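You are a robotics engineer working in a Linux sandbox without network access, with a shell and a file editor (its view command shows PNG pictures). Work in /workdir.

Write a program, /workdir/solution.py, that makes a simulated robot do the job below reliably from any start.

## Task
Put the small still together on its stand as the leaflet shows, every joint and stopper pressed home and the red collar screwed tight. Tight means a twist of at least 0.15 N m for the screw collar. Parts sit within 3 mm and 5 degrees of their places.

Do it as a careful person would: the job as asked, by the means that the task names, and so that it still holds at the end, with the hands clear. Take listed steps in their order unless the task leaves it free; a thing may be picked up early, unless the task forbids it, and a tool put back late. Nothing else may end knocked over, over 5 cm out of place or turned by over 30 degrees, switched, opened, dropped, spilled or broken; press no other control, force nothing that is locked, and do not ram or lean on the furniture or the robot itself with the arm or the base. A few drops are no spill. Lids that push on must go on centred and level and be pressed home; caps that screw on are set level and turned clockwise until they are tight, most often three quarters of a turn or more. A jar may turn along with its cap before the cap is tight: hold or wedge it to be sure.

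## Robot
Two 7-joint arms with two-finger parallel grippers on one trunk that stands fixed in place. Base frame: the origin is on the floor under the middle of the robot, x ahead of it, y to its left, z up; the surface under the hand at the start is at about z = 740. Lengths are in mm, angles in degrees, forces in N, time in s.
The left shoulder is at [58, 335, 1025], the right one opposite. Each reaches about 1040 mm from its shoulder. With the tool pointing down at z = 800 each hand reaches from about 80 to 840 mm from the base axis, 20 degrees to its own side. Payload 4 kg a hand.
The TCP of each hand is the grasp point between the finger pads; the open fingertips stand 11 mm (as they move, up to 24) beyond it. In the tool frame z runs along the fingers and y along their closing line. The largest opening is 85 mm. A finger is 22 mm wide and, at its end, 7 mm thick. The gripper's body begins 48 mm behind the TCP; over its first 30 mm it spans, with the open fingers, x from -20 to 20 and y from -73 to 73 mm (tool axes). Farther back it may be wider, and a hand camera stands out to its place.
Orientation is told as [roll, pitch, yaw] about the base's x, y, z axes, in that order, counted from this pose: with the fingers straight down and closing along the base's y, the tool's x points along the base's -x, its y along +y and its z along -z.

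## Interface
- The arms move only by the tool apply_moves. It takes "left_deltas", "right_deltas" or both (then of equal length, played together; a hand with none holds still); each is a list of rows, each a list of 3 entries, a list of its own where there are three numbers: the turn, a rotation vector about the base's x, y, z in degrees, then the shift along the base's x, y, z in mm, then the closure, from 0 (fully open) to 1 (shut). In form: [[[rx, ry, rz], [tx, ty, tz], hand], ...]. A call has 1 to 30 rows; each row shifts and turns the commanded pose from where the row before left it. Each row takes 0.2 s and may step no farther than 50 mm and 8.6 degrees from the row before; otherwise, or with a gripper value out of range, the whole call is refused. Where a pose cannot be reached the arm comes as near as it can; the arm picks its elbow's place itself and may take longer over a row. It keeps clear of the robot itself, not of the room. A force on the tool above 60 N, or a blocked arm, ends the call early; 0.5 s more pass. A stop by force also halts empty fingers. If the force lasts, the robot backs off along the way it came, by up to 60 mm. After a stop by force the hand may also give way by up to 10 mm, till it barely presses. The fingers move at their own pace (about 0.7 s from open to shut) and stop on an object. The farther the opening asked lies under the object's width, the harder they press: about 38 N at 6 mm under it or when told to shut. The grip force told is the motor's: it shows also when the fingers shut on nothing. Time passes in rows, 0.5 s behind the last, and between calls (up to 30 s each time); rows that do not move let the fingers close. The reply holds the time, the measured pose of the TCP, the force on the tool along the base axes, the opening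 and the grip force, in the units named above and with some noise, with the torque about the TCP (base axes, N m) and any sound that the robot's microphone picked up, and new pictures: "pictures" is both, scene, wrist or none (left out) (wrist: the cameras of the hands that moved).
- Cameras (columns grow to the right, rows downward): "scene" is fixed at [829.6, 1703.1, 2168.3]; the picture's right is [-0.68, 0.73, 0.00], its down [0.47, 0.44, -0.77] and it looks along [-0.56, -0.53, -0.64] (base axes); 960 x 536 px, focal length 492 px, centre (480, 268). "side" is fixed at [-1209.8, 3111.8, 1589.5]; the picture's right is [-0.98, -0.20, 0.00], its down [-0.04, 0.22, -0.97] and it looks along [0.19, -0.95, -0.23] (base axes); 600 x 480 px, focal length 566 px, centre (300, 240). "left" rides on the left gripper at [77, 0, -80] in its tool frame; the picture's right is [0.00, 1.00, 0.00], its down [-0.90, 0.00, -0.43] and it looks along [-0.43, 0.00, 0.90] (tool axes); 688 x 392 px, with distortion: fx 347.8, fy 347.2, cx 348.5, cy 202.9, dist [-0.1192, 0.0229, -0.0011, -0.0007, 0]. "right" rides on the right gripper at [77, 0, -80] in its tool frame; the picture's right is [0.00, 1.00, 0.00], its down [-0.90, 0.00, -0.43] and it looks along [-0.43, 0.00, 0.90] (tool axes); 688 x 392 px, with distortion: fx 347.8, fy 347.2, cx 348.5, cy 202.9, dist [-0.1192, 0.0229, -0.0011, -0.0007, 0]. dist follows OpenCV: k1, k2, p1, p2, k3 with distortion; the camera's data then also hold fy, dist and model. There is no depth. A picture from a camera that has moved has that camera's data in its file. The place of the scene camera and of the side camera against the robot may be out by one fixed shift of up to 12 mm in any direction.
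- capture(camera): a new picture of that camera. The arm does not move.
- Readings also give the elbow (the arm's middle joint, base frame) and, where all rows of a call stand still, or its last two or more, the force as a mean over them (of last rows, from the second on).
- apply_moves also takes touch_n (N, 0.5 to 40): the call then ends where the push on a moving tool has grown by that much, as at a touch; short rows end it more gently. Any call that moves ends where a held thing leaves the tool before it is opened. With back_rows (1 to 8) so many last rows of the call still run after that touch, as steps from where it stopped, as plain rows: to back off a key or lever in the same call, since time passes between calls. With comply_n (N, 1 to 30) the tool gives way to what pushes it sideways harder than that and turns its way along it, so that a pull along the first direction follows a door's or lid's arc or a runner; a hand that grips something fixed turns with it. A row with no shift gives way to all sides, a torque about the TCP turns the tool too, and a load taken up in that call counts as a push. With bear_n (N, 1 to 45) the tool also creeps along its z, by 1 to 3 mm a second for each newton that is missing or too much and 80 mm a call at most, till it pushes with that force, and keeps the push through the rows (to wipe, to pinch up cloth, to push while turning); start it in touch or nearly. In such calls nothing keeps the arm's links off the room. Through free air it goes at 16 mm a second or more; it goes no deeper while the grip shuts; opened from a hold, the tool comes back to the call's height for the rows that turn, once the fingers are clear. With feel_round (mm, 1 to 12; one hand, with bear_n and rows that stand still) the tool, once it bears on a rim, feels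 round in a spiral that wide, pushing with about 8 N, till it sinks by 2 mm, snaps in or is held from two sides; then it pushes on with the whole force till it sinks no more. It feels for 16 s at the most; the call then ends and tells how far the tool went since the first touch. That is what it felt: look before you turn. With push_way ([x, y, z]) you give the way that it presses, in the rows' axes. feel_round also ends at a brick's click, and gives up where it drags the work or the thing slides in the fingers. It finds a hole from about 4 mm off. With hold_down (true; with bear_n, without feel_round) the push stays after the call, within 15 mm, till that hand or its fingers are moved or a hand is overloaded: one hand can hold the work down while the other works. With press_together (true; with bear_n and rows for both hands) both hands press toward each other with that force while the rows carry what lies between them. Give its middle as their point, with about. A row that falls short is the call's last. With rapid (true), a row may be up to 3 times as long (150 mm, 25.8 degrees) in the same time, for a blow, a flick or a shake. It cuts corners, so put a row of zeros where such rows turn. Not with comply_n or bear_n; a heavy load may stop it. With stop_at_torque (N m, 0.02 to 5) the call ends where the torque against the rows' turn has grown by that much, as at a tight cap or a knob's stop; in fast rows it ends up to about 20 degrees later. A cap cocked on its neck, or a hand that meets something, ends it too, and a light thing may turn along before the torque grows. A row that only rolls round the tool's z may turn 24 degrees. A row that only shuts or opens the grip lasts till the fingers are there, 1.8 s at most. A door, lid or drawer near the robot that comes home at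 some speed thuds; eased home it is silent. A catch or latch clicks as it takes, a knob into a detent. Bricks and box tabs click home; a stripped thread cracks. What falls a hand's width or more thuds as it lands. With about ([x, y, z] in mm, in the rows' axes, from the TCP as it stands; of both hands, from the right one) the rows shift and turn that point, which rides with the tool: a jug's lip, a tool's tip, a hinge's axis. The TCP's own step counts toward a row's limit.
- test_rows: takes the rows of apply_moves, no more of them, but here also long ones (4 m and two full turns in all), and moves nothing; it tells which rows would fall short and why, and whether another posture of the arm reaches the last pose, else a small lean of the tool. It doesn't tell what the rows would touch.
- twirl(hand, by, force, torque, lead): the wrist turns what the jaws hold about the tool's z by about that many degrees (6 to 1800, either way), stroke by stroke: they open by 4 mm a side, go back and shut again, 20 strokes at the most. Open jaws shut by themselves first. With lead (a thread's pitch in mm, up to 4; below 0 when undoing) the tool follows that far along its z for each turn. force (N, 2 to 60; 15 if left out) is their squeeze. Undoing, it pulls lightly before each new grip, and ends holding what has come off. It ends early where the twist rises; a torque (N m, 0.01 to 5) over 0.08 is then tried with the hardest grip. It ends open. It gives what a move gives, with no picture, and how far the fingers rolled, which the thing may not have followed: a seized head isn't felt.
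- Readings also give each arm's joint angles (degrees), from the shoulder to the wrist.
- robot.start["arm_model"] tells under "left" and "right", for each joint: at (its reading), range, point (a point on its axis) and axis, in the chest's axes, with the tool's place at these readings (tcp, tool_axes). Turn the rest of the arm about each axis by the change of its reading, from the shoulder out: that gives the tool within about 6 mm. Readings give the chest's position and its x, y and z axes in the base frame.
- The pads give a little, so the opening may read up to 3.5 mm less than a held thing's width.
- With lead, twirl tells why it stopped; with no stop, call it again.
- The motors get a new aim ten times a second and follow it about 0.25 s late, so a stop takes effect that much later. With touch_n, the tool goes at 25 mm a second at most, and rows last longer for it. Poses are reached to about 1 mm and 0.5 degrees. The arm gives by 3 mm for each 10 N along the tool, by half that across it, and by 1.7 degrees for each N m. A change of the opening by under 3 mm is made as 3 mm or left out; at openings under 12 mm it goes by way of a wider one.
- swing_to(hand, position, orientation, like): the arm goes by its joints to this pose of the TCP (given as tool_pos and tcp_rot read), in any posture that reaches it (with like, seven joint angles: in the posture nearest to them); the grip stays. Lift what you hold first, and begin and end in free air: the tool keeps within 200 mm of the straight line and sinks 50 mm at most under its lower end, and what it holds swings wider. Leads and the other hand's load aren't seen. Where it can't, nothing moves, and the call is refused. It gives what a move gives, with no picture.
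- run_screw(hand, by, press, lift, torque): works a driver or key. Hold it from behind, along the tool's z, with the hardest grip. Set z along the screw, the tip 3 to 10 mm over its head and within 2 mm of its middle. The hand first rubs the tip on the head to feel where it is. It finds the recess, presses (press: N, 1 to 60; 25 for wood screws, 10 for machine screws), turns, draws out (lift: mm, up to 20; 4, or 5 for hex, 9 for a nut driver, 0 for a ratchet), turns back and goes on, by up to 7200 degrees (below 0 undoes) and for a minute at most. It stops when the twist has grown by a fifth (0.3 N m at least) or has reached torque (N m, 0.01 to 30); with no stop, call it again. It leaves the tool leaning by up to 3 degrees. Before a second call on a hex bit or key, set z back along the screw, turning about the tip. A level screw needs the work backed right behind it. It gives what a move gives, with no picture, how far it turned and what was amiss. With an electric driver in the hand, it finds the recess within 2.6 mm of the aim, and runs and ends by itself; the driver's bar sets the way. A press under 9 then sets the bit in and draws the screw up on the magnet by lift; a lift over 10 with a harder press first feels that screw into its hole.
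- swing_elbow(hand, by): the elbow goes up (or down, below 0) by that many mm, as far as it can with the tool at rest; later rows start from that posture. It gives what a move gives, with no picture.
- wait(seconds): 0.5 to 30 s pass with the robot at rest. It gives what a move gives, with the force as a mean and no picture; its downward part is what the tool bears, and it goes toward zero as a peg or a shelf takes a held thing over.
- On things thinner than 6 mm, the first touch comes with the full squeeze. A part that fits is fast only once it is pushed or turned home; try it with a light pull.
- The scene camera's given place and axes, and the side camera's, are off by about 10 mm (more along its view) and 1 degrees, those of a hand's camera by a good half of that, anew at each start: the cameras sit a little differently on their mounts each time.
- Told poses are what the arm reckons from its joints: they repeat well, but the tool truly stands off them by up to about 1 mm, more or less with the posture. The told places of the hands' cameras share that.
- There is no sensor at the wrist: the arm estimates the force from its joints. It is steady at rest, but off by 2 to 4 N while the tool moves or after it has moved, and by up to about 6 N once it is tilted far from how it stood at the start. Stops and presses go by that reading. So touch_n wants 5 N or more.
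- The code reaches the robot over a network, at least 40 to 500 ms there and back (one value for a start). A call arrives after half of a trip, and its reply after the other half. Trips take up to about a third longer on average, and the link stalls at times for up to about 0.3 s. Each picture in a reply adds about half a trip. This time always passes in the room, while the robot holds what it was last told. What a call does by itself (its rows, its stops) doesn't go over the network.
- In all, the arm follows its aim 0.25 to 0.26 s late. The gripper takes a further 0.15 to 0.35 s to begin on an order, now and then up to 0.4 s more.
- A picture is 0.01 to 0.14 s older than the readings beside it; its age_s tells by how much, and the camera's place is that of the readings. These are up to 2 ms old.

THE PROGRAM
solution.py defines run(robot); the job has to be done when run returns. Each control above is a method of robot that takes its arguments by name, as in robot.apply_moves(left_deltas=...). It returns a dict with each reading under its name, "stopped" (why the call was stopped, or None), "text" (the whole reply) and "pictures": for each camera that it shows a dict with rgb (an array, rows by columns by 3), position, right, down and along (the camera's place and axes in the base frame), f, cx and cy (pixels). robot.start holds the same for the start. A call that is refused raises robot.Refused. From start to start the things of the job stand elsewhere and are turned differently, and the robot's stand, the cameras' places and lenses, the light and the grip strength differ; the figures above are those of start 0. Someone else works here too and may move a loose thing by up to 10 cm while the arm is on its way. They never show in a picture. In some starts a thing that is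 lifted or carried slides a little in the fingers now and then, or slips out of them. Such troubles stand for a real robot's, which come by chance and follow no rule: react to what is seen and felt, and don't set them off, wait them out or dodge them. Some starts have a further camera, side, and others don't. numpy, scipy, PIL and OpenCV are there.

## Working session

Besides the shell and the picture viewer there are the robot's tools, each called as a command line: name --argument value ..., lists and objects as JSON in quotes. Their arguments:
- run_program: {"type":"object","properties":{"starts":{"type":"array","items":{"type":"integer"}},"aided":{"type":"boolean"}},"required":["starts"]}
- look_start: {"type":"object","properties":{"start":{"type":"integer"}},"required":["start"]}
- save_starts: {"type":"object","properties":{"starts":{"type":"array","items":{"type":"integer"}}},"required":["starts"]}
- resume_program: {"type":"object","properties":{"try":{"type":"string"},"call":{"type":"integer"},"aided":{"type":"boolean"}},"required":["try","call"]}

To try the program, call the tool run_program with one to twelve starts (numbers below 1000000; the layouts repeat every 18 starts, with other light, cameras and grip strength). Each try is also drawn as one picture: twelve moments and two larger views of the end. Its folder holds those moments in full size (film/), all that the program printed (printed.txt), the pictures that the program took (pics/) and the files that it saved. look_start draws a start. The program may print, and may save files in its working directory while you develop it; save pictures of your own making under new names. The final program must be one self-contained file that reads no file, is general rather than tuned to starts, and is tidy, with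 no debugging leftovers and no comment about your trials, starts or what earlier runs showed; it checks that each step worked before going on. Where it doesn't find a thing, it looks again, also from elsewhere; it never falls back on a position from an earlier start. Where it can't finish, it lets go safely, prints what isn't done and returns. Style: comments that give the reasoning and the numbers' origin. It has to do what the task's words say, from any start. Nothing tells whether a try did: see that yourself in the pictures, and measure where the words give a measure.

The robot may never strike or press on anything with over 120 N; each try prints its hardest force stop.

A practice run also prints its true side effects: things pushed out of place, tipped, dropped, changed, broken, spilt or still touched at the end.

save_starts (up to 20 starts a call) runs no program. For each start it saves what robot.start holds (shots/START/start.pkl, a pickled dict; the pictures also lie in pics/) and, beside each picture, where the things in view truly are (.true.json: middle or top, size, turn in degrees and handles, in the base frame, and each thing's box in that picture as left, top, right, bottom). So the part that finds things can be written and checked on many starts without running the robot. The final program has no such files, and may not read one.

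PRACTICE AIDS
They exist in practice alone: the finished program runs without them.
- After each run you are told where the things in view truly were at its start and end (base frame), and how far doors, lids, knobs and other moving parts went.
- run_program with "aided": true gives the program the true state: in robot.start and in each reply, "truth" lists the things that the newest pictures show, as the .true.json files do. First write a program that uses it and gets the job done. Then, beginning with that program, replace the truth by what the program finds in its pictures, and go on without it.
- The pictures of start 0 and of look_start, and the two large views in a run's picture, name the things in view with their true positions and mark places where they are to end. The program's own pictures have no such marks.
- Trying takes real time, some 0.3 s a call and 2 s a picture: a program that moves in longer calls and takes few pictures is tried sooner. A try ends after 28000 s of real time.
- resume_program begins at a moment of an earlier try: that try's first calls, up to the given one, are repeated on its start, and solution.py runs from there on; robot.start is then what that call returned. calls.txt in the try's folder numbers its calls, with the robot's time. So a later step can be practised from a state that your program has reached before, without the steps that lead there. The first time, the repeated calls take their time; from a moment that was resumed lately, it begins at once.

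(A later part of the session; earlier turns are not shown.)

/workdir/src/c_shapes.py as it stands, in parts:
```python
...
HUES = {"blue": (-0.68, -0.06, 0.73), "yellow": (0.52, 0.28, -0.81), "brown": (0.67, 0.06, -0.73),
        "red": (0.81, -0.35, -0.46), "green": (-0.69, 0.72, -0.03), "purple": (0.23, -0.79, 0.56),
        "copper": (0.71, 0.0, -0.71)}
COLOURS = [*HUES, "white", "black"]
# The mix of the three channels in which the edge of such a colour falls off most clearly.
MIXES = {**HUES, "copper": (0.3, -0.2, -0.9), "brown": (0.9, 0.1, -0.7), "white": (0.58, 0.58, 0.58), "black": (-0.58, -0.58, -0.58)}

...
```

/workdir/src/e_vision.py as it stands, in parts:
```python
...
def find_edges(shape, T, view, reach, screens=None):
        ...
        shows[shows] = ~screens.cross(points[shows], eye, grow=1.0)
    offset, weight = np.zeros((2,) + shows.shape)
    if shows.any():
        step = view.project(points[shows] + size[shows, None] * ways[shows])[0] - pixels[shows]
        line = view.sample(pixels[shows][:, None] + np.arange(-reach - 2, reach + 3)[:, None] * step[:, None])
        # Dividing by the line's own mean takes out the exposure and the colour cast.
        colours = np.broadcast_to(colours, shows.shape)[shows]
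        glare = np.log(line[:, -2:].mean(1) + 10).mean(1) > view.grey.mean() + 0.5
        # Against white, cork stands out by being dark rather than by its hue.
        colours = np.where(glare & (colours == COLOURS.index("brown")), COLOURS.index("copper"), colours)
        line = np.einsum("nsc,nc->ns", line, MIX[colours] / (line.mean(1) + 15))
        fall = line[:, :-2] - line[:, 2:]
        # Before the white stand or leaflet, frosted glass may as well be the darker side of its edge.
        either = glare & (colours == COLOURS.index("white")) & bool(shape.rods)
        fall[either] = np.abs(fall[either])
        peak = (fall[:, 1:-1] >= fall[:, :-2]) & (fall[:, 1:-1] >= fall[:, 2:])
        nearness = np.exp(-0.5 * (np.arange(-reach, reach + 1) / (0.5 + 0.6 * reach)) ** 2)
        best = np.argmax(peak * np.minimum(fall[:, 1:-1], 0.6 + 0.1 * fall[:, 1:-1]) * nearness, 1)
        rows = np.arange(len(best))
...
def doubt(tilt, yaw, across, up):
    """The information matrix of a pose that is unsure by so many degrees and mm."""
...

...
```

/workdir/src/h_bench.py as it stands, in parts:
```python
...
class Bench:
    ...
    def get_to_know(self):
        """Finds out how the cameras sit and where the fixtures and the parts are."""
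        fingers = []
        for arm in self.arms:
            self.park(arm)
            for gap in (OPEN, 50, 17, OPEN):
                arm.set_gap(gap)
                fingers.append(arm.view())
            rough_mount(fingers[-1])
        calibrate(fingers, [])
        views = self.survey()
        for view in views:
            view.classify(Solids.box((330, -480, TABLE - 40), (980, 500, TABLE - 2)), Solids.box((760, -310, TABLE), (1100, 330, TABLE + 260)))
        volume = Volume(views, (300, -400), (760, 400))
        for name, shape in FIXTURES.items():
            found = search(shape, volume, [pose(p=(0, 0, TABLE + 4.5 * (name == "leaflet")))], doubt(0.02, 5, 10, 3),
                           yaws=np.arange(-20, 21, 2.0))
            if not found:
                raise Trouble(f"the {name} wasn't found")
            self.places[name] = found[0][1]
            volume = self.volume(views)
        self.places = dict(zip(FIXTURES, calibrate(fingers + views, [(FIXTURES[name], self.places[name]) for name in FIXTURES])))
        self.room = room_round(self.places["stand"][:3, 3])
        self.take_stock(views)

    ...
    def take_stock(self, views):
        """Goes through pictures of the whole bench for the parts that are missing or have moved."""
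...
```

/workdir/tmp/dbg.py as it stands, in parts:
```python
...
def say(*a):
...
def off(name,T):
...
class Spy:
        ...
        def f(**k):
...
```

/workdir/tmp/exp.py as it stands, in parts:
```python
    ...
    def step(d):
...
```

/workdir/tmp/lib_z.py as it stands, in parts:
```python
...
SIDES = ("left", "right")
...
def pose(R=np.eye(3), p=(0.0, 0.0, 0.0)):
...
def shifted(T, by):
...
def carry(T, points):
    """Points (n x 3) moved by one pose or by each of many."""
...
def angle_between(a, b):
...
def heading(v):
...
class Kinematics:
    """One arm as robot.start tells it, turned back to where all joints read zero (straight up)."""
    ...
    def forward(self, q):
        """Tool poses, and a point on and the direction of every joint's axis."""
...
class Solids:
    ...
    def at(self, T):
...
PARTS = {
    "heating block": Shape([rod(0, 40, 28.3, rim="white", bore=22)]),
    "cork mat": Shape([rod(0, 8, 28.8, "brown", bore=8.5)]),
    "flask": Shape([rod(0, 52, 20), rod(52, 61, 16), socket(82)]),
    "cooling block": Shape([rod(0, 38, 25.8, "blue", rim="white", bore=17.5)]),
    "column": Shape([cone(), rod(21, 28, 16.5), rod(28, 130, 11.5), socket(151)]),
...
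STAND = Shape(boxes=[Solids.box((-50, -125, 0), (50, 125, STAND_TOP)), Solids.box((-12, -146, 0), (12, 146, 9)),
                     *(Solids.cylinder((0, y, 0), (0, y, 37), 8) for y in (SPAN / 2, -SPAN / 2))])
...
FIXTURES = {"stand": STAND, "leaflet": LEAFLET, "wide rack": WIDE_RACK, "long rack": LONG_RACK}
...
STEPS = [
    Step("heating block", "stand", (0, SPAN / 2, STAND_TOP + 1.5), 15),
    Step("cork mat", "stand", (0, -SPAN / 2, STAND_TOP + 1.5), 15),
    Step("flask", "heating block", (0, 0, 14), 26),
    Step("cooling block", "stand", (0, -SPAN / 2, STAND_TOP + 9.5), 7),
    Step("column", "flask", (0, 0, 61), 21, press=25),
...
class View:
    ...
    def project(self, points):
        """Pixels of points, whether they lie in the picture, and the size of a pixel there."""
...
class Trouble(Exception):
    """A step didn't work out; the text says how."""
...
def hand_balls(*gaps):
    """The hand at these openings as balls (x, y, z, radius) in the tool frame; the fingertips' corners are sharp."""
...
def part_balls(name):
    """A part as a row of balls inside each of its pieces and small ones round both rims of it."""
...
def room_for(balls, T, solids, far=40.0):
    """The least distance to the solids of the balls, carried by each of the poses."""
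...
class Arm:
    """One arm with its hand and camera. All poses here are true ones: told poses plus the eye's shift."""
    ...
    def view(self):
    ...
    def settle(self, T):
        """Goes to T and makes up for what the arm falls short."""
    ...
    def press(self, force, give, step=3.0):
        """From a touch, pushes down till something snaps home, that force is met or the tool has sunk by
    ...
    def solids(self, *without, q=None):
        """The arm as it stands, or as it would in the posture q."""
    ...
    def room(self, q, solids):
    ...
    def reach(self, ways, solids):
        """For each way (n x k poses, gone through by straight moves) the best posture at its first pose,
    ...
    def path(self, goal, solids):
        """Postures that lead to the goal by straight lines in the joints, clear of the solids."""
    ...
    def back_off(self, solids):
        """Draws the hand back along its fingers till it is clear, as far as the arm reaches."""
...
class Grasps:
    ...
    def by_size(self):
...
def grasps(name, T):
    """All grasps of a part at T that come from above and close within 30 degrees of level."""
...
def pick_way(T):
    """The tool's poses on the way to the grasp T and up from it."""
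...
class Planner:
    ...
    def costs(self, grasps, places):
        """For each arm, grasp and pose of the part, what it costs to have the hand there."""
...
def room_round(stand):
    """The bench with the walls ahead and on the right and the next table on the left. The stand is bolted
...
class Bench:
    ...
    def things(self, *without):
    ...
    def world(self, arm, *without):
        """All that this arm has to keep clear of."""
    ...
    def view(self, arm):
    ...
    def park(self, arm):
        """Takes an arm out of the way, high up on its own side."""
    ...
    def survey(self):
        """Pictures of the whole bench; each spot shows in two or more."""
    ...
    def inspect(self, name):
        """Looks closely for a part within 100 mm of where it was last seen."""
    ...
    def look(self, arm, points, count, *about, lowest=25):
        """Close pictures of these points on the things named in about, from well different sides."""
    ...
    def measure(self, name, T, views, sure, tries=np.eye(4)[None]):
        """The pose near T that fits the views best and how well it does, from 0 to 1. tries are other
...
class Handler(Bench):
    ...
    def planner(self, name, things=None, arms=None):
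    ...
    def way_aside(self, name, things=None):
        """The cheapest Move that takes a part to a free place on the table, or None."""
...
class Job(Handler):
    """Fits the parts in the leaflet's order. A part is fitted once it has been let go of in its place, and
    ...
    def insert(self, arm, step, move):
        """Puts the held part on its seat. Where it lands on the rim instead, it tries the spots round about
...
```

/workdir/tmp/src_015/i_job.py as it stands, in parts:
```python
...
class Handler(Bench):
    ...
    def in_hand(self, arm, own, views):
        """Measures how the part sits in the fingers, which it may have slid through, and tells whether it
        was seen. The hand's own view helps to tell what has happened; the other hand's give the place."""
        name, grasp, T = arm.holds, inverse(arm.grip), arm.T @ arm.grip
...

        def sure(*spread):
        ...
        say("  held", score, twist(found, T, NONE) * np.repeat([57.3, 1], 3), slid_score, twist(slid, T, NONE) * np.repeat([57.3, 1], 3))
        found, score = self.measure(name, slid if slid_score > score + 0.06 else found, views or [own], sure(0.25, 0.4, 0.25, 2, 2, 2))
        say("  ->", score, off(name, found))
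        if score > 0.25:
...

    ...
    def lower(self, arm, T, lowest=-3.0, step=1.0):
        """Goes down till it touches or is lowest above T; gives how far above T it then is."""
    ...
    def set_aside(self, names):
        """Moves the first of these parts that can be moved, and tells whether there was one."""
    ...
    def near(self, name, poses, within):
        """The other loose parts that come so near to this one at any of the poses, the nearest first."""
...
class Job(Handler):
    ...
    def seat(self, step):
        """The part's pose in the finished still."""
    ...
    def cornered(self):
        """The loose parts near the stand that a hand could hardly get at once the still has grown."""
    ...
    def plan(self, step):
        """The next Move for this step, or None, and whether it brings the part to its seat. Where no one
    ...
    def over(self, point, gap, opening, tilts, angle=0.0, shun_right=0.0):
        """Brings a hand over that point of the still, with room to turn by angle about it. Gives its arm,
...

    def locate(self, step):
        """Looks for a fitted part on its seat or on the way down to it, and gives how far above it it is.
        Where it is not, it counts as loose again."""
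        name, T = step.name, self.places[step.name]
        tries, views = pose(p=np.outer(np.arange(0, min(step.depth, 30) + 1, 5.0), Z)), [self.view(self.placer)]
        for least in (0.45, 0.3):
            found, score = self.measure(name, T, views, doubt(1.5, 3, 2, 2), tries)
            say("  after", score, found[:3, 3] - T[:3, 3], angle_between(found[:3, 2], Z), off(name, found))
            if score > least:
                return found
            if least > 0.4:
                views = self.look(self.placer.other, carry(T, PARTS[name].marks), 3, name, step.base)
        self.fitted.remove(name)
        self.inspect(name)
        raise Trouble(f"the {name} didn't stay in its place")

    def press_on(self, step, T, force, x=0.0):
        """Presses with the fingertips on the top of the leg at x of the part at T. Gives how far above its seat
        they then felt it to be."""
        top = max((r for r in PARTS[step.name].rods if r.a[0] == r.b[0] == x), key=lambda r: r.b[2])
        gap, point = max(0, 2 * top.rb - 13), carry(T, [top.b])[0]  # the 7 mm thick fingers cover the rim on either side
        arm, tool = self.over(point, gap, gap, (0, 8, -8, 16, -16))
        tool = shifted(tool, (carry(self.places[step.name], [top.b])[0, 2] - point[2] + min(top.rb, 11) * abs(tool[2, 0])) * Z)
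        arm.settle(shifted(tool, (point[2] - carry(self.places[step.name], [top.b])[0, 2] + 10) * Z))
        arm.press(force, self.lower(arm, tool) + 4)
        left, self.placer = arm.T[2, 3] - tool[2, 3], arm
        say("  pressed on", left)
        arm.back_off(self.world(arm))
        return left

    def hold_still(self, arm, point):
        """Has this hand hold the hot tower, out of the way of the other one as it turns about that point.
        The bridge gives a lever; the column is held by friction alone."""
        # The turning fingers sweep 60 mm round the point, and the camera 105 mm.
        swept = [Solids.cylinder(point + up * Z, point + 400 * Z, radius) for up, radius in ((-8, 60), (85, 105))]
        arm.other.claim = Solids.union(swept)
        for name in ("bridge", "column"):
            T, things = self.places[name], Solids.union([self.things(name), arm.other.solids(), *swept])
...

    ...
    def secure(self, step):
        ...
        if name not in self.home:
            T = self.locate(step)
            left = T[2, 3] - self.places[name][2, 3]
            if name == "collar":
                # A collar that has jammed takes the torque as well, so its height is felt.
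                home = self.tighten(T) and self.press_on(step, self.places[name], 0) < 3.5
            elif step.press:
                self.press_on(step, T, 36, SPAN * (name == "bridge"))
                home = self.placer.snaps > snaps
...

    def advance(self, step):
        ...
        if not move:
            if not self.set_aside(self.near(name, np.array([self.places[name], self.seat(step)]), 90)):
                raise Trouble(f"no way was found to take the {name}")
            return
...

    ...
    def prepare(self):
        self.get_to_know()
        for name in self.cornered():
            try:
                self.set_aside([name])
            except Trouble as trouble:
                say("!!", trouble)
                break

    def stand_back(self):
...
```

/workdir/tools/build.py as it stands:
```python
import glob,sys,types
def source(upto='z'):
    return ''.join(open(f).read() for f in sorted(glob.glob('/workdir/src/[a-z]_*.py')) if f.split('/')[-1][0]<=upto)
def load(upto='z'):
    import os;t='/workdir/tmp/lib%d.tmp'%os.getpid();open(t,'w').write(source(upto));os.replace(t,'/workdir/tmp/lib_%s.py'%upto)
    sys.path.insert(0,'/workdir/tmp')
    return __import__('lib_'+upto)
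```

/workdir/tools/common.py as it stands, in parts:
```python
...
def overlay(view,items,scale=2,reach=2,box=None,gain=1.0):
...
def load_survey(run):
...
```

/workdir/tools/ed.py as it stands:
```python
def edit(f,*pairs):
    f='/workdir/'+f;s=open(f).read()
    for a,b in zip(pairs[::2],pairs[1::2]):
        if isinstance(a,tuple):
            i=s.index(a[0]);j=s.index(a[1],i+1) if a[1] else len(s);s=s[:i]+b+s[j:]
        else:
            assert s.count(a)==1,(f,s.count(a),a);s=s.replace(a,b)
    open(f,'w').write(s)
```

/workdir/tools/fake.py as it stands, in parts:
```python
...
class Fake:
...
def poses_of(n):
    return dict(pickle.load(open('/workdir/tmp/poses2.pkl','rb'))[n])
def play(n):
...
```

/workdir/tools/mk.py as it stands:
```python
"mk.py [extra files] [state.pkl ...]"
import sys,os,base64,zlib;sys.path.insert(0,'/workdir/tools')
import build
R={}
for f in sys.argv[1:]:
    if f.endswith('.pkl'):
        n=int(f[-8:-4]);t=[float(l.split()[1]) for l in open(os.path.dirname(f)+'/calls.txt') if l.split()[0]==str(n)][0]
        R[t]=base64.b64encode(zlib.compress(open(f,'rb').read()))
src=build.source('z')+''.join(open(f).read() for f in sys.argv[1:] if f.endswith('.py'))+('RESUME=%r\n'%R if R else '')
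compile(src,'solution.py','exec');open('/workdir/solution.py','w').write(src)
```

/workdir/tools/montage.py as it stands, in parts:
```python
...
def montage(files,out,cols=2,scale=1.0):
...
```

```bash
cd /workdir && PYTHONPATH=tools python - <<'EOF'
from ed import edit
edit('src/c_shapes.py','''MIXES = {**HUES, "copper": (0.3, -0.2, -0.9), "brown": (0.9, 0.1, -0.7), "white": (0.58, 0.58, 0.58), "black": (-0.58, -0.58, -0.58)}''',
'''MIXES = {**HUES, "copper": (0.3, -0.2, -0.9), "brown": (1.3, 0.1, -1.4), "white": (0.58,) * 3, "black": (-0.58,) * 3}''')
edit('src/e_vision.py','''        # Against white, cork stands out by being dark rather than by its hue.
        colours = np.where(glare & (colours == COLOURS.index("brown")), COLOURS.index("copper"), colours)
''','')
edit('src/i_job.py',
'''        found, score = self.measure(name, slid if slid_score > score + 0.06 else found, views or [own], sure(0.25, 0.4, 0.25, 2, 2, 2))
''','''        found, score = (slid, slid_score) if slid_score > score + 0.06 else (found, score)
        refit = self.measure(name, found, views, sure(0.25, 0.4, 0.25, 2, 2, 2))
        found, score = refit if refit[1] > 0.25 else (found, score)
''',
('    def locate(self, step):','    def hold_still'),
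'''    def locate(self, step):
        """Looks for a fitted part on its seat or on the way down to it. Gives its pose, or None."""
        name, T = step.name, self.places[step.name]
        tries, sure = pose(p=np.outer(np.arange(0, min(step.depth, 30) + 1, 5.0), Z)), doubt(1.5, 3, 2, 2)
        found, score = self.measure(name, T, [self.view(self.placer)], sure, tries)
        say("  after", score, found[:3, 3] - T[:3, 3], angle_between(found[:3, 2], Z), off(name, found))
        # From above, a height is hard to tell.
        if score < 0.45 or found[2, 3] - T[2, 3] > 4:
            aside = self.measure(name, T, self.look(self.placer.other, carry(T, PARTS[name].marks), 3, name, step.base), sure, tries)
            found, score = aside if aside[1] > 0.3 else (found, score)
            say("  after", aside[1], aside[0][:3, 3] - T[:3, 3], angle_between(aside[0][:3, 2], Z), off(name, aside[0]))
        return found if score > 0.3 else None

    def lost(self, name):
        """Counts a part that isn't on its seat as loose again, and gives the Trouble that says so."""
        self.fitted.remove(name)
        self.inspect(name)
        return Trouble(f"the {name} didn't stay in its place")

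    def press_on(self, step, T, force, x=0.0):
        """Presses with the fingertips on the top of the leg at x of the part, which is at T or lower. Gives how
        far above its seat they then felt it to be."""
        top = max((r for r in PARTS[step.name].rods if r.a[0] == r.b[0] == x), key=lambda r: r.b[2])
        gap, point = max(0, 2 * top.rb - 13), carry(T, [top.b])[0]  # the 7 mm thick fingers cover the rim on either side
        arm, tool = self.over(point, gap, gap, (0, 8, -8, 16, -16))
        high = point[2] - carry(self.places[step.name], [top.b])[0, 2]
        tool = shifted(tool, (min(top.rb, 11) * abs(tool[2, 0]) - high) * Z)
        arm.settle(shifted(tool, (high + 10) * Z))
        arm.press(force, self.lower(arm, tool, -8) + 4)
        left, self.placer = arm.T[2, 3] - tool[2, 3], arm
        say("  pressed on", left)
        arm.back_off(self.world(arm))
        if left < -6.5:
            raise self.lost(step.name)
        return left

''',
'''            T = self.locate(step)
            left = T[2, 3] - self.places[name][2, 3]
''','''            T = self.locate(step)
            if T is None and name in ("gauze", "collar"):
                raise self.lost(name)
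            # Any other part that doesn't show is felt for.
            T = shifted(self.places[name], max(5, min(step.depth, 20)) * Z) if T is None else T
            left = T[2, 3] - self.places[name][2, 3]
''')
EOF
grep -n -B12 -A12 'slipped' runs/015_start31/say.txt | cut -c1-170; grep -h "slipped\|left the tool" runs/0*/say.txt runs/0*/printed.txt | cut -c1-200
```

```text
2-56  cornered? flask 0.54 0.54
3-56  cornered? column 0.48 0.48
4-56  cornered? receiver 0.69 0.69
5-56  cornered? condenser 2.68 2.28
6-56  cornered? drying tube 1.60 1.60
7-56  cornered? plug 1.72 2.11
8-56  cornered? stopper 9.12 9.09
9-56 heating block left True 0.68 [545.3 -28.7 762.1] 60.00 tilts 0.00 0.00 @103
10-60  seen 0.84 [[-0.9 0.9 -1.9]] err[-0.4 -0.6 -1.8] t0
11-62  seen 0.85 [[-0.2 -0.1 -1.9]] err[-0.7 -0.7 -1.8] t0
12-64  grip 56.40 56.60 [2.5 -0.9 0.5]
13-66  note stopped (left hand): the held thing left the tool; the commanded pose is now the measured one
14:66 !! the heating block slipped out of the fingers @151
15-100 take_stock [] heating block [719 186 760] t0 err[0.6 -1.4 0.1] t0 missing [] @219
16-100 heating block left True 0.26 [545.3 -28.7 762.1] 60.00 tilts 0.00 0.00 @219
17-104  seen 0.84 [[-0.8 0.8 -1.8]] err[-0.2 -0.7 -1.6] t0
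18-106  seen 0.85 [[-0.2 0 -1.6]] err[-0.3 -0.6 -1.5] t0
19-108  grip 56.70 56.60 [1.4 -0.5 0.3]
20-121  mouth 0.55 [-1.2 2.9 -0.4]
21-121  held 0.79 [-0.1 -0.2 0 -0.6 0.3 -2 ] 0.79 [-0.2 -0.4 0 -0.4 0.2 -1.9]
22-121  -> 0.00 err[-1.2 -0.2 -1.3] t0
23-128  mouth 0.51 [-1.3 3.3 -0.3]
24-128  held 0.54 [-0.2 -0.4 0 0.3 0 -1.2] 0.53 [-0.7 -0.8 0 0.7 -0.3 -0.9]
25-128  -> 0.47 err[0.2 2.5 0.5] t0
26-135  low 0.28 [1 -1.1 -0.7]
--
160-667  grip 16.50 17.60 [-0.3 -3.3 -0.7]
161-683  mouth 0.53 [-0.7 -1.4 1.4]
162-683  held 0.47 [-0.1 0 0 0.2 -2.7 -1 ] 0.48 [-2.9 0 0 0.2 -3.3 -0.9]
163-683  -> 0.63 err[-0.4 -0.3 0.6] t0
164-690  low 5.06 [-2.5 -2.4 1.7]
165-693  note heard: snap
166-695  press -0.4:7 -1.9:11 -5.8:10 -5.4:5 -4.7:1 [-2 -3.7]
167-697 bush right True 4.18 [545.1 -28.7 1034.6] -165.00 tilts 15.00 15.00 @1377
168-701  seen 0.78 [[0.6 0.6 -0.2]] err[-0.6 1.7 -0.1] t0
169-703  seen 0.74 [[0.1 0.2 -0.4]] err[-0.5 2 -0.3] t0
170-705  grip 11.10 12.60 [-1.8 -1.7 -0.4]
171-710  note heard: thud | stopped (right hand): the held thing left the tool; the commanded pose is now the measured one
172:710 !! the bush slipped out of the fingers @1407
173-747 take_stock [] bush [603 -200 746] t89 err[-0.6 -0.6 -0.6] t90 missing [] @1482
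174-747 aside stopper left 9.21 [474.6 260 745.7] @1482
175-752  seen 0.63 [[0.8 -0.2 -0.3]] err[0.1 -0.3 -0.8] t72
176-754  seen 0.63 [[0 0.4 0 ]] err[0.1 0.1 -0.5] t72
177-756  grip 30.90 30.80 [0.2 -0.3 2.4]
178-769  held 0.51 [0 0 -0.1 -1.2 -0.1 -2.4] 0.54 [-13.5 0.3 3.9 -1.4 -0.2 -2.4]
179-769  -> 0.53 err[-0.7 0.9 -0.8] t71
180-773  low -0.88 [2.4 0.9 4.4]
181-775 !! no way was found to take the bush @1553
182-775 !! no way was found to take the bush @1553
183-775 !! no way was found to take the bush @1553
184-775 !! no way was found to take the bush @1553
315 !! the left arm was stopped: stopped (left hand): the held thing left the tool; the commanded pose is now the measured one
315 Traceback (most recent call last): File "solution.py", line 1742, in run try: _run(Spy(robot)) ~~~~^^^^^^^^^^^^ File "solution.py", line 1699, in run job.do(step) ~~~~~~^^^^^^ File "solution.py", 
1084  note stopped in row 3 (left hand): the held thing left the tool; the commanded pose is now the measured one
1084 !! the left arm was stopped in row 3 (left hand): the held thing left the tool; the commanded pose is now the measured one @1930
1166  note stopped in row 3 (right hand): the held thing left the tool; the commanded pose is now the measured one
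1166 !! the right arm was stopped in row 3 (right hand): the held thing left the tool; the commanded pose is now the measured one @2065
1399  note stopped (right hand): the held thing left the tool; the commanded pose is now the measured one
1399 !! the collar slipped out of the fingers @2475
66  note stopped (left hand): the held thing left the tool; the commanded pose is now the measured one
66 !! the heating block slipped out of the fingers @151
710  note heard: thud | stopped (right hand): the held thing left the tool; the commanded pose is now the measured one
710 !! the bush slipped out of the fingers @1407
<run_path>.Trouble: the left arm was stopped: stopped (left hand): the held thing left the tool; the commanded pose is now the measured one
```

```bash
cd /workdir && ls runs/015_start31/s*.pkl | tail -3; cat > tools/state.py <<'EOF'
import sys;sys.path.insert(0,'/workdir/tools')
from fake import *
def restore(f):
    S=pickle.load(open(f,'rb'));n=int(f.split('start')[1].split('/')[0])%18
    r=Fake(n);r.start=r.r={**r.start,**S['start']};r.r=dict(r.start);r.kin={k:Kinematics(r.start,k) for k in SIDES}
    j=r.job=Job(r);j.places,j.fitted=S['places'],S['fitted'];j.home=set(j.fitted);j.room=room_round(j.places['stand'][:3,3])
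    for a in j.arms: j.park(a)
    return j
EOF
cat > tmp/t.py <<'EOF'
import sys;sys.path.insert(0,'/workdir/tools')
from state import *
j=restore('runs/015_start31/s0775.pkl');n='bush';T=j.places[n];print(T, j.places['stand'][:3,3], heading(j.places['stand'][:3,0]))
print(room_for(part_balls(n),T,j.things(n)))
G=grasps(n,T);print(len(G.T))
for w,o,i in G.by_size():
    r1=room_for(hand_balls(w,o),T@G.T[i],j.room,5);r2=room_for(hand_balls(w,o),T@G.T[i],STAND.solids.at(j.places['stand']),5);r3=room_for(hand_balls(w,o),T@G.T[i],j.things(n),5)
    r0=room_for(hand_balls(w+1.5,o),G.T[i],PARTS[n].solids,5)
    ok=(r1>1)&(r0>0)
    print(w,o,len(i),ok.sum(),(ok&(r2>0.8)).sum(),(ok&(r3>0.8)).sum(),r2[ok].max(initial=-99),r3[ok].max(initial=-99))
EOF
timeout 200 python tmp/t.py; python tools/crop.py 015_start31 603,-200,746 60 747:12; 
```

```text
runs/015_start31/s0697.pkl
runs/015_start31/s0710.pkl
runs/015_start31/s0775.pkl
[[   0.     0.3   -1.   610.1]
 [  -0.    -1.    -0.3 -197.6]
 [  -1.     0.     0.   746.4]
 [   0.     0.     0.     1. ]] [545.2 -88.7 740.1] -0.07903968325813085
-0.8087171335186696
13204
14.0 26.0 1072 104 0 0 -9.288377350798498 -9.288377350798498
14.0 20.0 1072 104 0 0 -8.008424693071824 -8.54770887427793
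12.6 24.6 5530 62 4 2 2.7728684819390255 2.7728684819390255
12.6 18.6 5530 98 10 6 3.7657662623095094 3.7657662623095094
```

View /workdir/tmp/m.png

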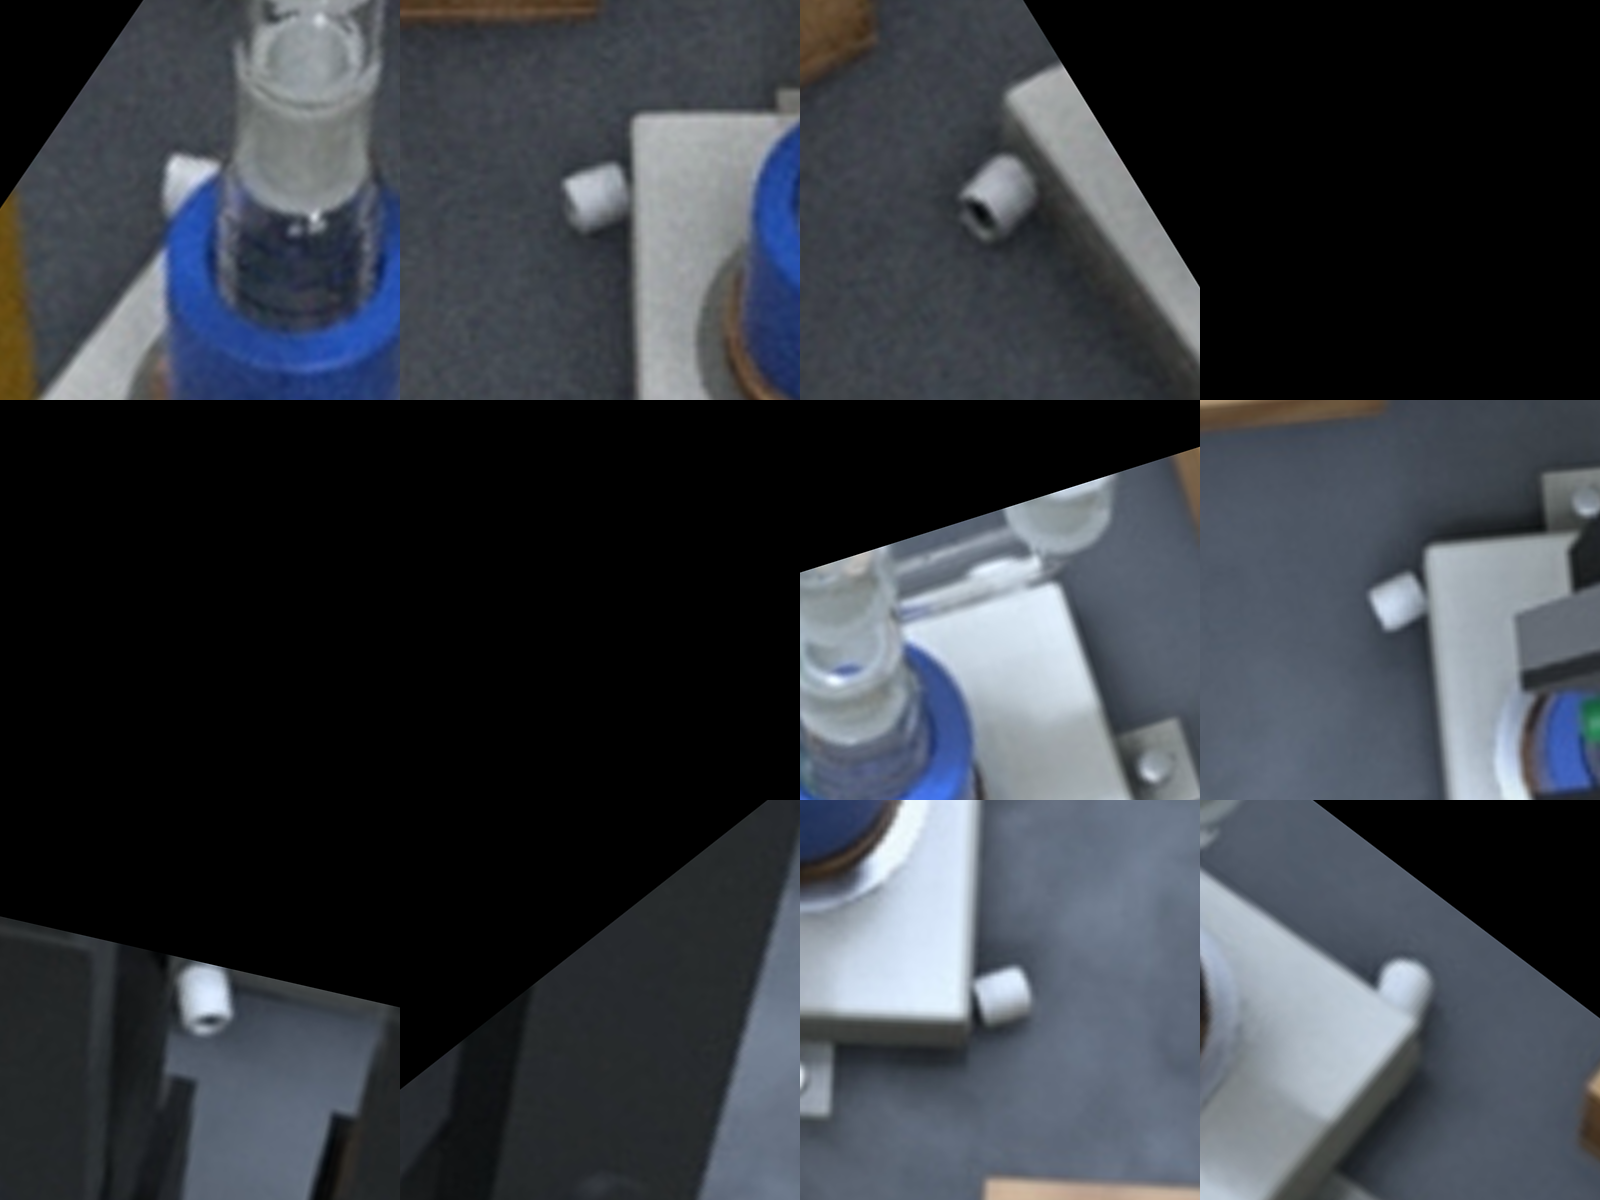

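```bash
cd /workdir && cat > tmp/t.py <<'EOF'
import sys;sys.path.insert(0,'/workdir/tools')
from state import *
j=restore('runs/015_start31/s0775.pkl');n='bush';T=j.places[n]
print(j.way_aside(n))
G=grasps(n,T);P=j.planner(n)
for w,o,i in G.by_size():
    r1=room_for(hand_balls(w,o),T@G.T[i],j.room,5);r3=room_for(hand_balls(w,o),T@G.T[i],j.things(n),5)
    r0=room_for(hand_balls(w+1.5,o),G.T[i],PARTS[n].solids,5)
    for k in i[(r1>1)&(r0>0)&(r3>0.8)]:
        W=T@G.T[k];print(w,o,G.cost[k].round(1),W[:3,2],W[:3,0],W[:3,3],P.costs(G[[k]],T[None]).ravel(),room_for(hand_balls(o),pick_way(W),j.things(n)),j.arms[1].reach(pick_way(W)[None],j.things(n))[1])
EOF
timeout 200 python tmp/t.py
```

```text
Move(arm=<lib_x.Arm object at 0x7f80c9f33110>, grasp=Grasps(T=array([[ -0. ,   0. ,   1. , -20.5],
       [  0. ,   1. ,  -0. ,   0. ],
       [ -1. ,   0. ,  -0. ,  -4. ],
       [  0. ,   0. ,   0. ,   1. ]]), width=np.float64(12.6), opening=np.float64(24.6), cost=np.float64(2.0223348724365975)), goal=array([[  -0. ,    0.5,   -0.9,  446.1],
       [  -0. ,   -0.9,   -0.5, -436.5],
       [  -1. ,    0. ,    0. ,  746.4],
       [   0. ,    0. ,    0. ,    1. ]]), cost=np.float64(4.114495236252545))
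12.6 24.6 2.0 [-0. -0. -1.] [ 1.   0.3 -0. ] [ 613.9 -196.4  766.9] [inf 1.2] [12.3 12.2  2.8  2.8  2.8  2.8  7.8 12.3] [0.9]
12.6 24.6 2.2 [-0. -0. -1.] [ 1.   0.3 -0. ] [ 613.9 -196.4  769.9] [inf 1.2] [12.3 12.3  2.8  2.8  2.8  2.8 10.6 12.3] [0.8]
12.6 18.6 3.5 [-0. -0. -1.] [ 1.   0.3 -0. ] [ 613.9 -196.4  766.9] [inf  1.] [12.3 12.2  3.6  3.6  3.6  3.6  7.9 12.3] [0.9]
12.6 18.6 3.7 [-0. -0. -1.] [ 1.   0.3 -0. ] [ 613.9 -196.4  769.9] [inf  1.] [12.3 12.3  3.7  3.6  3.6  3.6 10.6 12.3] [0.8]
12.6 18.6 4.2 [-0.1  0.2 -1. ] [ 1.   0.3 -0. ] [ 615.7 -202.3  769.1] [inf 1.1] [32.8 17.7  6.2  4.2  3.8  3.8 13.4 28.9] [0.]
12.6 18.6 3.8 [-0.1  0.2 -1. ] [ 1.   0.3 -0. ] [ 612.8 -203.1  769.1] [inf 1.5] [29.9 15.8  4.2  1.4  0.9  0.9 11.1 27.2] [0.]
12.6 18.6 4.2 [-0.1  0.2 -1. ] [-1.  -0.3  0. ] [ 615.7 -202.3  769.1] [inf 1.8] [25.5 17.   6.2  4.2  3.8  3.8  8.7 14.9] [0.7]
12.6 18.6 3.8 [-0.1  0.2 -1. ] [-1.  -0.3  0. ] [ 612.8 -203.1  769.1] [inf 2.1] [24.9 15.8  4.2  1.4  0.9  0.9  8.2 14.2] [0.7]
```

```bash
cd /workdir && PYTHONPATH=tools python - <<'EOF'
from ed import edit
edit('src/i_job.py',
'''            if not self.set_aside(self.near(name, np.array([self.places[name], self.seat(step)]), 90)):
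''','''            # In the open there are more ways to take it; else its neighbours have to make room.
            cramped = [name] * bool(room_for(part_balls(name), self.places[name], self.things(name), 90) < 80)
            if not self.set_aside(cramped + self.near(name, np.array([self.places[name], self.seat(step)]), 90)):
''')
EOF
cat > tmp/t.py <<'EOF'
import sys;sys.path.insert(0,'/workdir/tools')
from state import *
j=restore('runs/015_start31/s0775.pkl');n='bush';T=j.places[n];st=[s for s in STEPS if s.name==n][0]
for k in range(4):
    t=time.time();m,final=j.plan(st)
    if not m: m=j.way_aside(n);print('aside')
    print(final,m.cost,m.goal[:3,2],m.goal[:3,3],angle_between((j.places[n]@m.grasp.T)[:3,2],-Z),angle_between((m.goal@m.grasp.T)[:3,2],-Z),m.grasp.width,time.time()-t)
    if final and m.goal[2,3]>900: break
    j.places[n]=m.goal
EOF
timeout 300 python tmp/t.py
```

```text
aside
True 4.114495236252545 [-0.9 -0.5  0. ] [ 446.1 -436.5  746.4] 0.0 0.051816985219106056 12.6 17.341198205947876
True 8.98884786845548 [0. 0. 1.] [ 545.1  -28.7 1034.6] 0.0 90.0 12.6 4.0543177127838135
```

```bash
cd /workdir && PYTHONPATH=tools python - <<'EOF'
from ed import edit
edit('src/i_job.py',
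'''        self.get_to_know()
        for name in self.cornered():
            try:
                self.set_aside([name])
            except Trouble as trouble:
                say("!!", trouble)
                break
''','''        """Takes stock, and moves the parts that would be walled in later."""
        for tries_left in (2, 1, 0):
            try:
                self.get_to_know()
                break
            except Trouble as trouble:
                say("!!", trouble)
                if not tries_left:
                    raise
        for name in self.cornered():
            with contextlib.suppress(Trouble):
                if name in self.places and not any(arm.holds for arm in self.arms):
                    self.set_aside([name])
''')
edit('src/h_bench.py','''        fingers = []
        for arm''','''        fingers, self.places = [], {}
        for arm''')
import pickle
P=pickle.load(open('/workdir/tmp/poses2.pkl','rb'))
print(type(P),list(P.keys()) if isinstance(P,dict) else len(P))
for n in (32,33,34,35): P[n-18]=pickle.load(open('/workdir/tmp/b_015_start%d.pkl'%n,'rb'))[0]
pickle.dump(P,open('/workdir/tmp/poses2.pkl','wb'))
EOF
cat > tmp/t.py <<'EOF'
import sys;sys.path.insert(0,'/workdir/tools')
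from common import *
P=pickle.load(open('/workdir/tmp/poses2.pkl','rb'))
for n in (32,33,34,35):
    b,V,TR=load_survey('015_start%d'%n);b.places={k:b.places[k] for k in FIXTURES};b.take_stock(V);P[n-18]=b.places
    if n==34:
        T=b.places['drying tube'];print(T,TR['drying tube']);c=T[:3,3]
        montage([overlay(v,[(PARTS['drying tube'],T)],3,box=(c,70,330)) for v in V if v.project(c[None])[1][0]],'tmp/m.png',4)
pickle.dump(P,open('/workdir/tmp/poses2.pkl','wb'))
EOF
timeout 300 python tmp/t.py; ls shots; cat tmp/fsum.py; (timeout 400 python tools/fake.py 14 16 -v > tmp/f1.txt 2>&1 &  timeout 400 python tools/fake.py 15 17 -v > tmp/f2.txt 2>&1; wait); grep -hv '^  \(seen\|grip\|mouth\|held\|->\|low\|after\|tower\|twirl\|pressed\|collar\)' tmp/f1.txt tmp/f2.txt | cut -c1-130
```

```text
<class 'dict'> [0, 1, 2, 3, 4, 5, 6, 7, 8, 9, 10, 11, 12, 13]
[[   0.     -0.14   -0.99  841.77]
 [   0.     -0.99    0.14 -192.76]
 [  -1.     -0.      0.    750.91]
 [   0.      0.      0.      1.  ]] {'name': 'drying tube', 'centre': [809.0, -189.0, 751.0], 'size': [22.0, 22.0, 69.0], 'yaw': -97.0, 'tilt': 90, 'foot_top_z': [736.0, 766.0]}
0
1
10
11
12
13
14
15
16
17
2
3
4
5
6
7
8
9
import sys,re
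for f in sys.argv[1:]:
    out=''
    for l in open(f):
        l=l.strip()
        m=re.match(r'(.*) (left|right) (True|False) ([\d.]+) .* tilts ([\d.]+) ([\d.]+)',l)
        if m:
            if float(m[4])>5 or m[3]=='False': out+=' | %s%s %s (%d,%d)'%(m[1],'' if m[3]=='True' else '*',m[4],float(m[5]),float(m[6]))
        elif l.startswith('=='): out+='\n'+l
        elif l.startswith('aside'): out+=' | '+l.split('[')[0]
        elif 'cornered' in l: pass
        else: out+=' | '+l[:90]
    print(out)
== layout 14
  cornered? heating block 0.3 0.3
  cornered? adaptor 0.6 0.6
  cornered? condenser 0.3 0.3
  cornered? drying tube 6.5 6.5
  cornered? plug 1.1 1.4
heating block left True 0.2 [544.1 -28.4 762. ] 45.0 tilts 0.0 0.0
cork mat right True 3.5 [ 543.8 -148.4  762. ] 0.0 tilts 15.0 15.0
flask left True 1.1 [544.1 -28.4 776. ] 0.0 tilts 15.0 15.0
cooling block right True 0.5 [ 543.8 -148.4  770. ] 0.0 tilts 15.0 15.0
column left True 5.7 [544.1 -28.4 837. ] -75.0 tilts 17.0 75.0
receiver right True 0.3 [ 543.8 -148.4  784. ] 45.0 tilts 0.0 0.0
gauze left True 3.7 [544.1 -28.4 911.5] 45.0 tilts 15.0 15.0
adaptor right True 5.4 [ 543.8 -148.4  831. ] 165.0 tilts 0.0 90.0
  over right 2.7 0.0 9.7
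sleeve left True 1.2 [544.1 -28.4 865. ] -15.0 tilts 30.0 30.0
condenser right True 3.1 [ 543.8 -148.4  871. ] 0.0 tilts 60.0 30.0
drying tube right True 9.7 [ 543.8 -193.4  871. ] 105.0 tilts 15.0 90.0
bridge left False 7.0 [406.4 410.9 740.4] -30.0 tilts 21.1 73.5
bridge left True 1.1 [ 543.8 -148.4  959.5] 90.0 tilts 21.7 18.7
plug right True 6.3 [ 543.8 -193.4  930. ] 75.0 tilts 0.0 90.0
bush right True 4.2 [ 543.8  -28.4 1034.5] 45.0 tilts 15.0 15.0
  over right 2.6 8.0 2.8
stopper right False 10.0 [ 432.7 -427.3  745.6] -60.0 tilts 14.7 14.5
stopper right True 4.1 [ 543.8 -148.4 1002.5] -45.0 tilts 12.0 60.0
collar right True 2.4 [ 543.8  -28.4 1037.3] 45.0 tilts 15.0 15.0
  over left 4.7 0.0 13.0
  holder bridge 4.1 30.0 [-6.   0.  61.5] 24.6
  over left 2.9 8.0 1.9
thermometer right True 0.7 [ 543.8  -28.4 1002.8] 45.0 tilts 15.0 15.0
robot 1249 s, 570 calls, 112 pics, cpu 77
== layout 16
  cornered? cooling block 0.3 0.3
  cornered? column 0.3 0.3
  cornered? receiver 0.5 0.5
  cornered? sleeve 0.9 0.9
  cornered? condenser 3.4 3.4
  cornered? bridge 0.3 0.3
  cornered? stopper 0.6 0.6
heating block left True 0.3 [594.3 172.7 762. ] 45.0 tilts 15.0 15.0
cork mat left True 3.3 [594.   52.7 762. ] 0.0 tilts 0.0 0.0
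flask left True 0.7 [594.3 172.7 776. ] 45.0 tilts 0.0 0.0
cooling block left True 0.2 [594.   52.7 770. ] 45.0 tilts 15.0 15.0
column left True 2.0 [594.3 172.7 837. ] 60.0 tilts 32.0 60.0
receiver left True 0.3 [594.   52.7 784. ] 0.0 tilts 0.0 0.0
gauze left True 3.6 [594.3 172.7 911.5] 45.0 tilts 15.0 15.0
adaptor right True 4.1 [594.   52.7 831. ] 180.0 tilts 15.0 75.0
  over left 1.5 0.0 9.7
sleeve left True 0.8 [594.3 172.7 865. ] 45.0 tilts 0.0 0.0
condenser right False 9.8 [345.5 -66.9 756. ] 90.0 tilts 18.7 24.6
condenser left True 4.7 [594.   52.7 871. ] 0.0 tilts 30.0 60.0
drying tube right True 2.6 [594.    7.7 871. ] 105.0 tilts 30.0 60.0
bridge right False 10.0 [ 501.9 -280.   740.4] 180.0 tilts 33.2 72.9
bridge right True 1.2 [594.   52.7 959.5] 90.0 tilts 23.3 26.3
plug right True 6.7 [594.    7.7 930. ] 75.0 tilts 0.0 90.0
bush right True 6.2 [ 594.   172.7 1034.5] 75.0 tilts 45.0 45.0
  over left 4.1 8.0 2.8
stopper right True 3.8 [ 594.    52.7 1002.5] -30.0 tilts 42.0 30.0
collar right True 3.7 [ 594.   172.7 1037.3] 90.0 tilts 30.0 30.0
  over left 3.6 0.0 13.0
  holder bridge 4.5 30.0 [-6.   0.  61.5] 24.6
  over left 2.7 8.0 1.9
thermometer right True 2.2 [ 594.   172.7 1002.8] 105.0 tilts 30.0 30.0
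robot 1266 s, 592 calls, 112 pics, cpu 98
== layout 15
  cornered? flask 0.7 0.7
  cornered? column 0.3 0.3
  cornered? receiver 0.5 0.5
  cornered? condenser 0.4 0.4
  cornered? drying tube 0.3 0.3
  cornered? stopper 2.2 2.7
heating block left True 0.3 [597.1  22.3 762. ] 45.0 tilts 15.0 15.0
cork mat right True 3.0 [597.1 -97.7 762. ] 45.0 tilts 0.0 0.0
flask left True 1.2 [597.1  22.3 776. ] 0.0 tilts 15.0 15.0
cooling block right True 0.1 [597.1 -97.7 770. ] 0.0 tilts 0.0 0.0
column right True 2.7 [597.1  22.3 837. ] 105.0 tilts 32.0 60.0
receiver right True 0.3 [597.1 -97.7 784. ] 0.0 tilts 0.0 0.0
gauze left True 3.6 [597.1  22.3 911.5] 45.0 tilts 15.0 15.0
adaptor right False 5.4 [ 461.4 -410.5  752.5] 180.0 tilts 15.0 15.0
adaptor right True 3.3 [597.1 -97.7 831. ] -150.0 tilts 60.0 30.0
  over right 1.6 0.0 9.7
sleeve left True 1.0 [597.1  22.3 865. ] 0.0 tilts 15.0 15.0
condenser right True 4.9 [597.1 -97.7 871. ] 0.0 tilts 15.0 105.0
drying tube right True 3.1 [ 597.1 -142.7  871. ] 75.0 tilts 15.0 75.0
bridge left False 6.0 [398.1 260.  740.4] 0.0 tilts 45.0 45.1
bridge left True 0.7 [597.1 -97.7 959.5] 90.0 tilts 21.7 18.7
plug right True 6.9 [ 597.1 -142.7  930. ] 60.0 tilts 15.0 105.0
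bush right True 4.2 [ 597.1   22.3 1034.5] 45.0 tilts 15.0 15.0
  over right 3.7 16.0 2.3
stopper left True 6.1 [ 597.1  -97.7 1002.5] -30.0 tilts 14.7 75.0
collar right True 2.4 [ 597.1   22.3 1037.3] 45.0 tilts 15.0 15.0
  over left 6.2 0.0 13.0
  holder bridge 4.1 30.0 [-6.   0.  61.5] 24.6
  over left 3.7 8.0 1.9
thermometer right True 1.2 [ 597.1   22.3 1002.8] 45.0 tilts 15.0 15.0
robot 1276 s, 581 calls, 112 pics, cpu 64
== layout 17
  cornered? cork mat 2.5 2.5
  cornered? column 0.4 0.4
  cornered? plug 1.3
  cornered? stopper 5.0 5.0
aside plug left 1.3 [465.6 470.3 748.7]
heating block left True 0.1 [645.7 172.8 762. ] 45.0 tilts 0.0 0.0
cork mat left True 3.5 [645.7  52.8 762. ] 0.0 tilts 15.0 15.0
flask left True 0.7 [645.7 172.8 776. ] 45.0 tilts 0.0 0.0
cooling block left True 0.1 [645.7  52.8 770. ] 0.0 tilts 0.0 0.0
column left True 2.5 [645.7 172.8 837. ] 30.0 tilts 17.0 75.0
receiver right True 1.3 [645.7  52.8 784. ] 45.0 tilts 30.0 30.0
gauze left True 3.6 [645.7 172.8 911.5] 45.0 tilts 15.0 15.0
adaptor right True 4.2 [645.7  52.8 831. ] 180.0 tilts 15.0 75.0
  over left 2.7 0.0 9.7
sleeve left True 1.4 [645.7 172.8 865. ] 0.0 tilts 45.0 45.0
condenser right True 3.0 [645.7  52.8 871. ] 0.0 tilts 0.0 90.0
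drying tube right True 2.1 [645.7   7.8 871. ] 90.0 tilts 30.0 60.0
bridge left True 2.1 [645.7  52.8 959.5] 90.0 tilts 21.7 18.7
plug left True 4.5 [645.7   7.8 930. ] 30.0 tilts 30.0 60.0
bush right True 6.1 [ 645.7  172.8 1034.5] 45.0 tilts 45.0 45.0
  over left 3.2 8.0 2.8
stopper right False 10.7 [ 480.  -274.6  745.6] 90.0 tilts 18.0 18.0
stopper right True 3.5 [ 645.7   52.8 1002.5] 75.0 tilts 42.0 30.0
collar right True 4.0 [ 645.7  172.8 1037.3] 120.0 tilts 30.0 30.0
  over left 5.1 0.0 13.0
  holder bridge 4.5 30.0 [-6.   0.  61.5] 24.6
  over left 3.7 8.0 1.9
thermometer right True 2.3 [ 645.7  172.8 1002.8] 90.0 tilts 45.0 45.0
robot 1268 s, 583 calls, 112 pics, cpu 53
```

View /workdir/tmp/m.png

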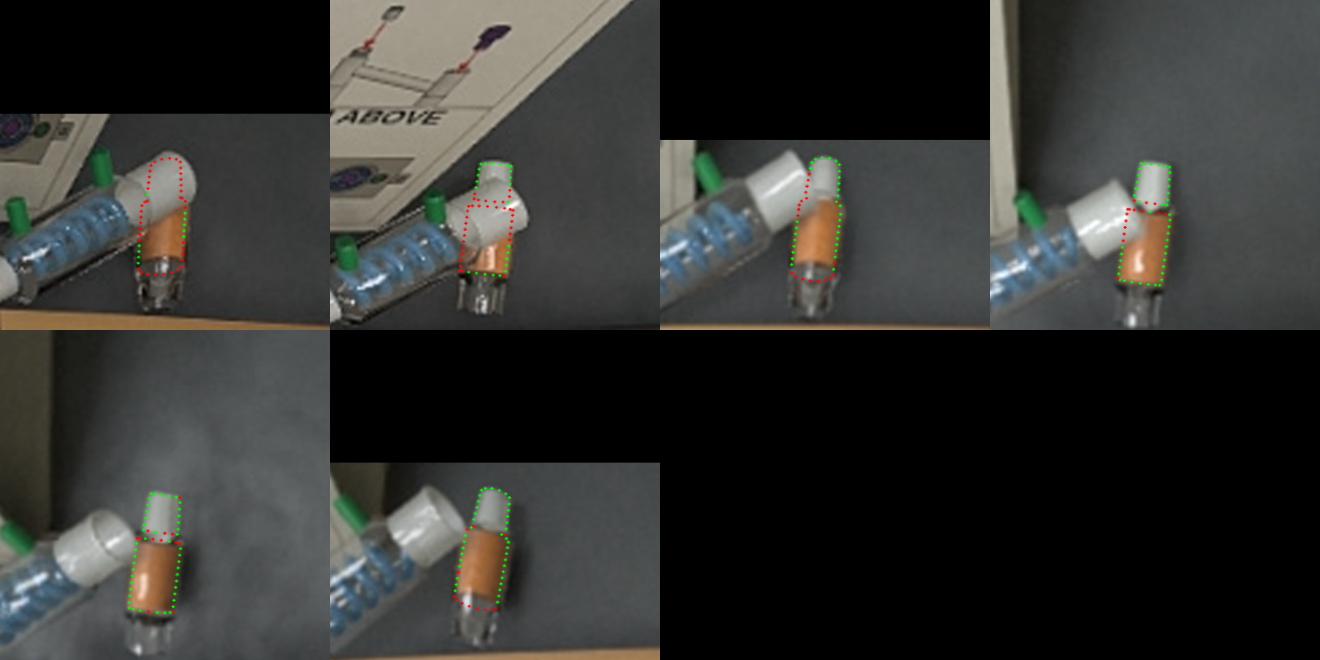

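```bash
cd /workdir && cat > tmp/t.py <<'EOF'
import sys;sys.path.insert(0,'/workdir/tools')
from fake import *
for n in (0,3,7,16,17):
    r=Fake(n);j=r.job=Job(r);log=[]
    def view(a): log.append((a.side[0],a.T[:3,3].round(),a.kin.forward(a.q)[1][3][1].round()));return type('V',(),{'eye':a.eye})
    Arm.view=view
    for a in j.arms: j.park(a)
    j.survey();print(n,len(log),[(l[0],int(l[1][2]),int(l[2])) for l in log],r.t)
EOF
timeout 300 python tmp/t.py; python tools/mk.py tmp/dbg.py
```

```text
0 12 [('l', 1045, 403), ('l', 1045, 274), ('l', 1045, 247), ('l', 1045, 355), ('l', 1045, 345), ('l', 1045, 385), ('r', 1045, -403), ('r', 1045, -273), ('r', 1045, -247), ('r', 1045, -355), ('r', 1045, -345), ('r', 1045, -384)] 82.01237308390596
3 12 [('l', 1045, 403), ('l', 1045, 273), ('l', 1045, 247), ('l', 1045, 355), ('l', 1045, 345), ('l', 1045, 385), ('r', 1045, -403), ('r', 1045, -274), ('r', 1045, -247), ('r', 1045, -355), ('r', 1045, -345), ('r', 1045, -385)] 80.31743519698526
7 12 [('l', 1045, 403), ('l', 1045, 273), ('l', 1045, 247), ('l', 1045, 355), ('l', 1045, 345), ('l', 1045, 385), ('r', 1045, -403), ('r', 1045, -273), ('r', 1045, -247), ('r', 1045, -355), ('r', 1045, -345), ('r', 1045, -385)] 80.47490392794825
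16 12 [('l', 1045, 403), ('l', 1045, 273), ('l', 1045, 247), ('l', 1045, 355), ('l', 1045, 345), ('l', 1045, 385), ('r', 1045, -403), ('r', 1045, -273), ('r', 1045, -247), ('r', 1045, -355), ('r', 1045, -345), ('r', 1045, -384)] 77.16570459871102
17 12 [('l', 1045, 403), ('l', 1045, 273), ('l', 1045, 247), ('l', 1045, 355), ('l', 1045, 345), ('l', 1045, 385), ('r', 1045, -403), ('r', 1045, -274), ('r', 1045, -247), ('r', 1045, -355), ('r', 1045, -345), ('r', 1045, -385)] 79.59990085430812
```

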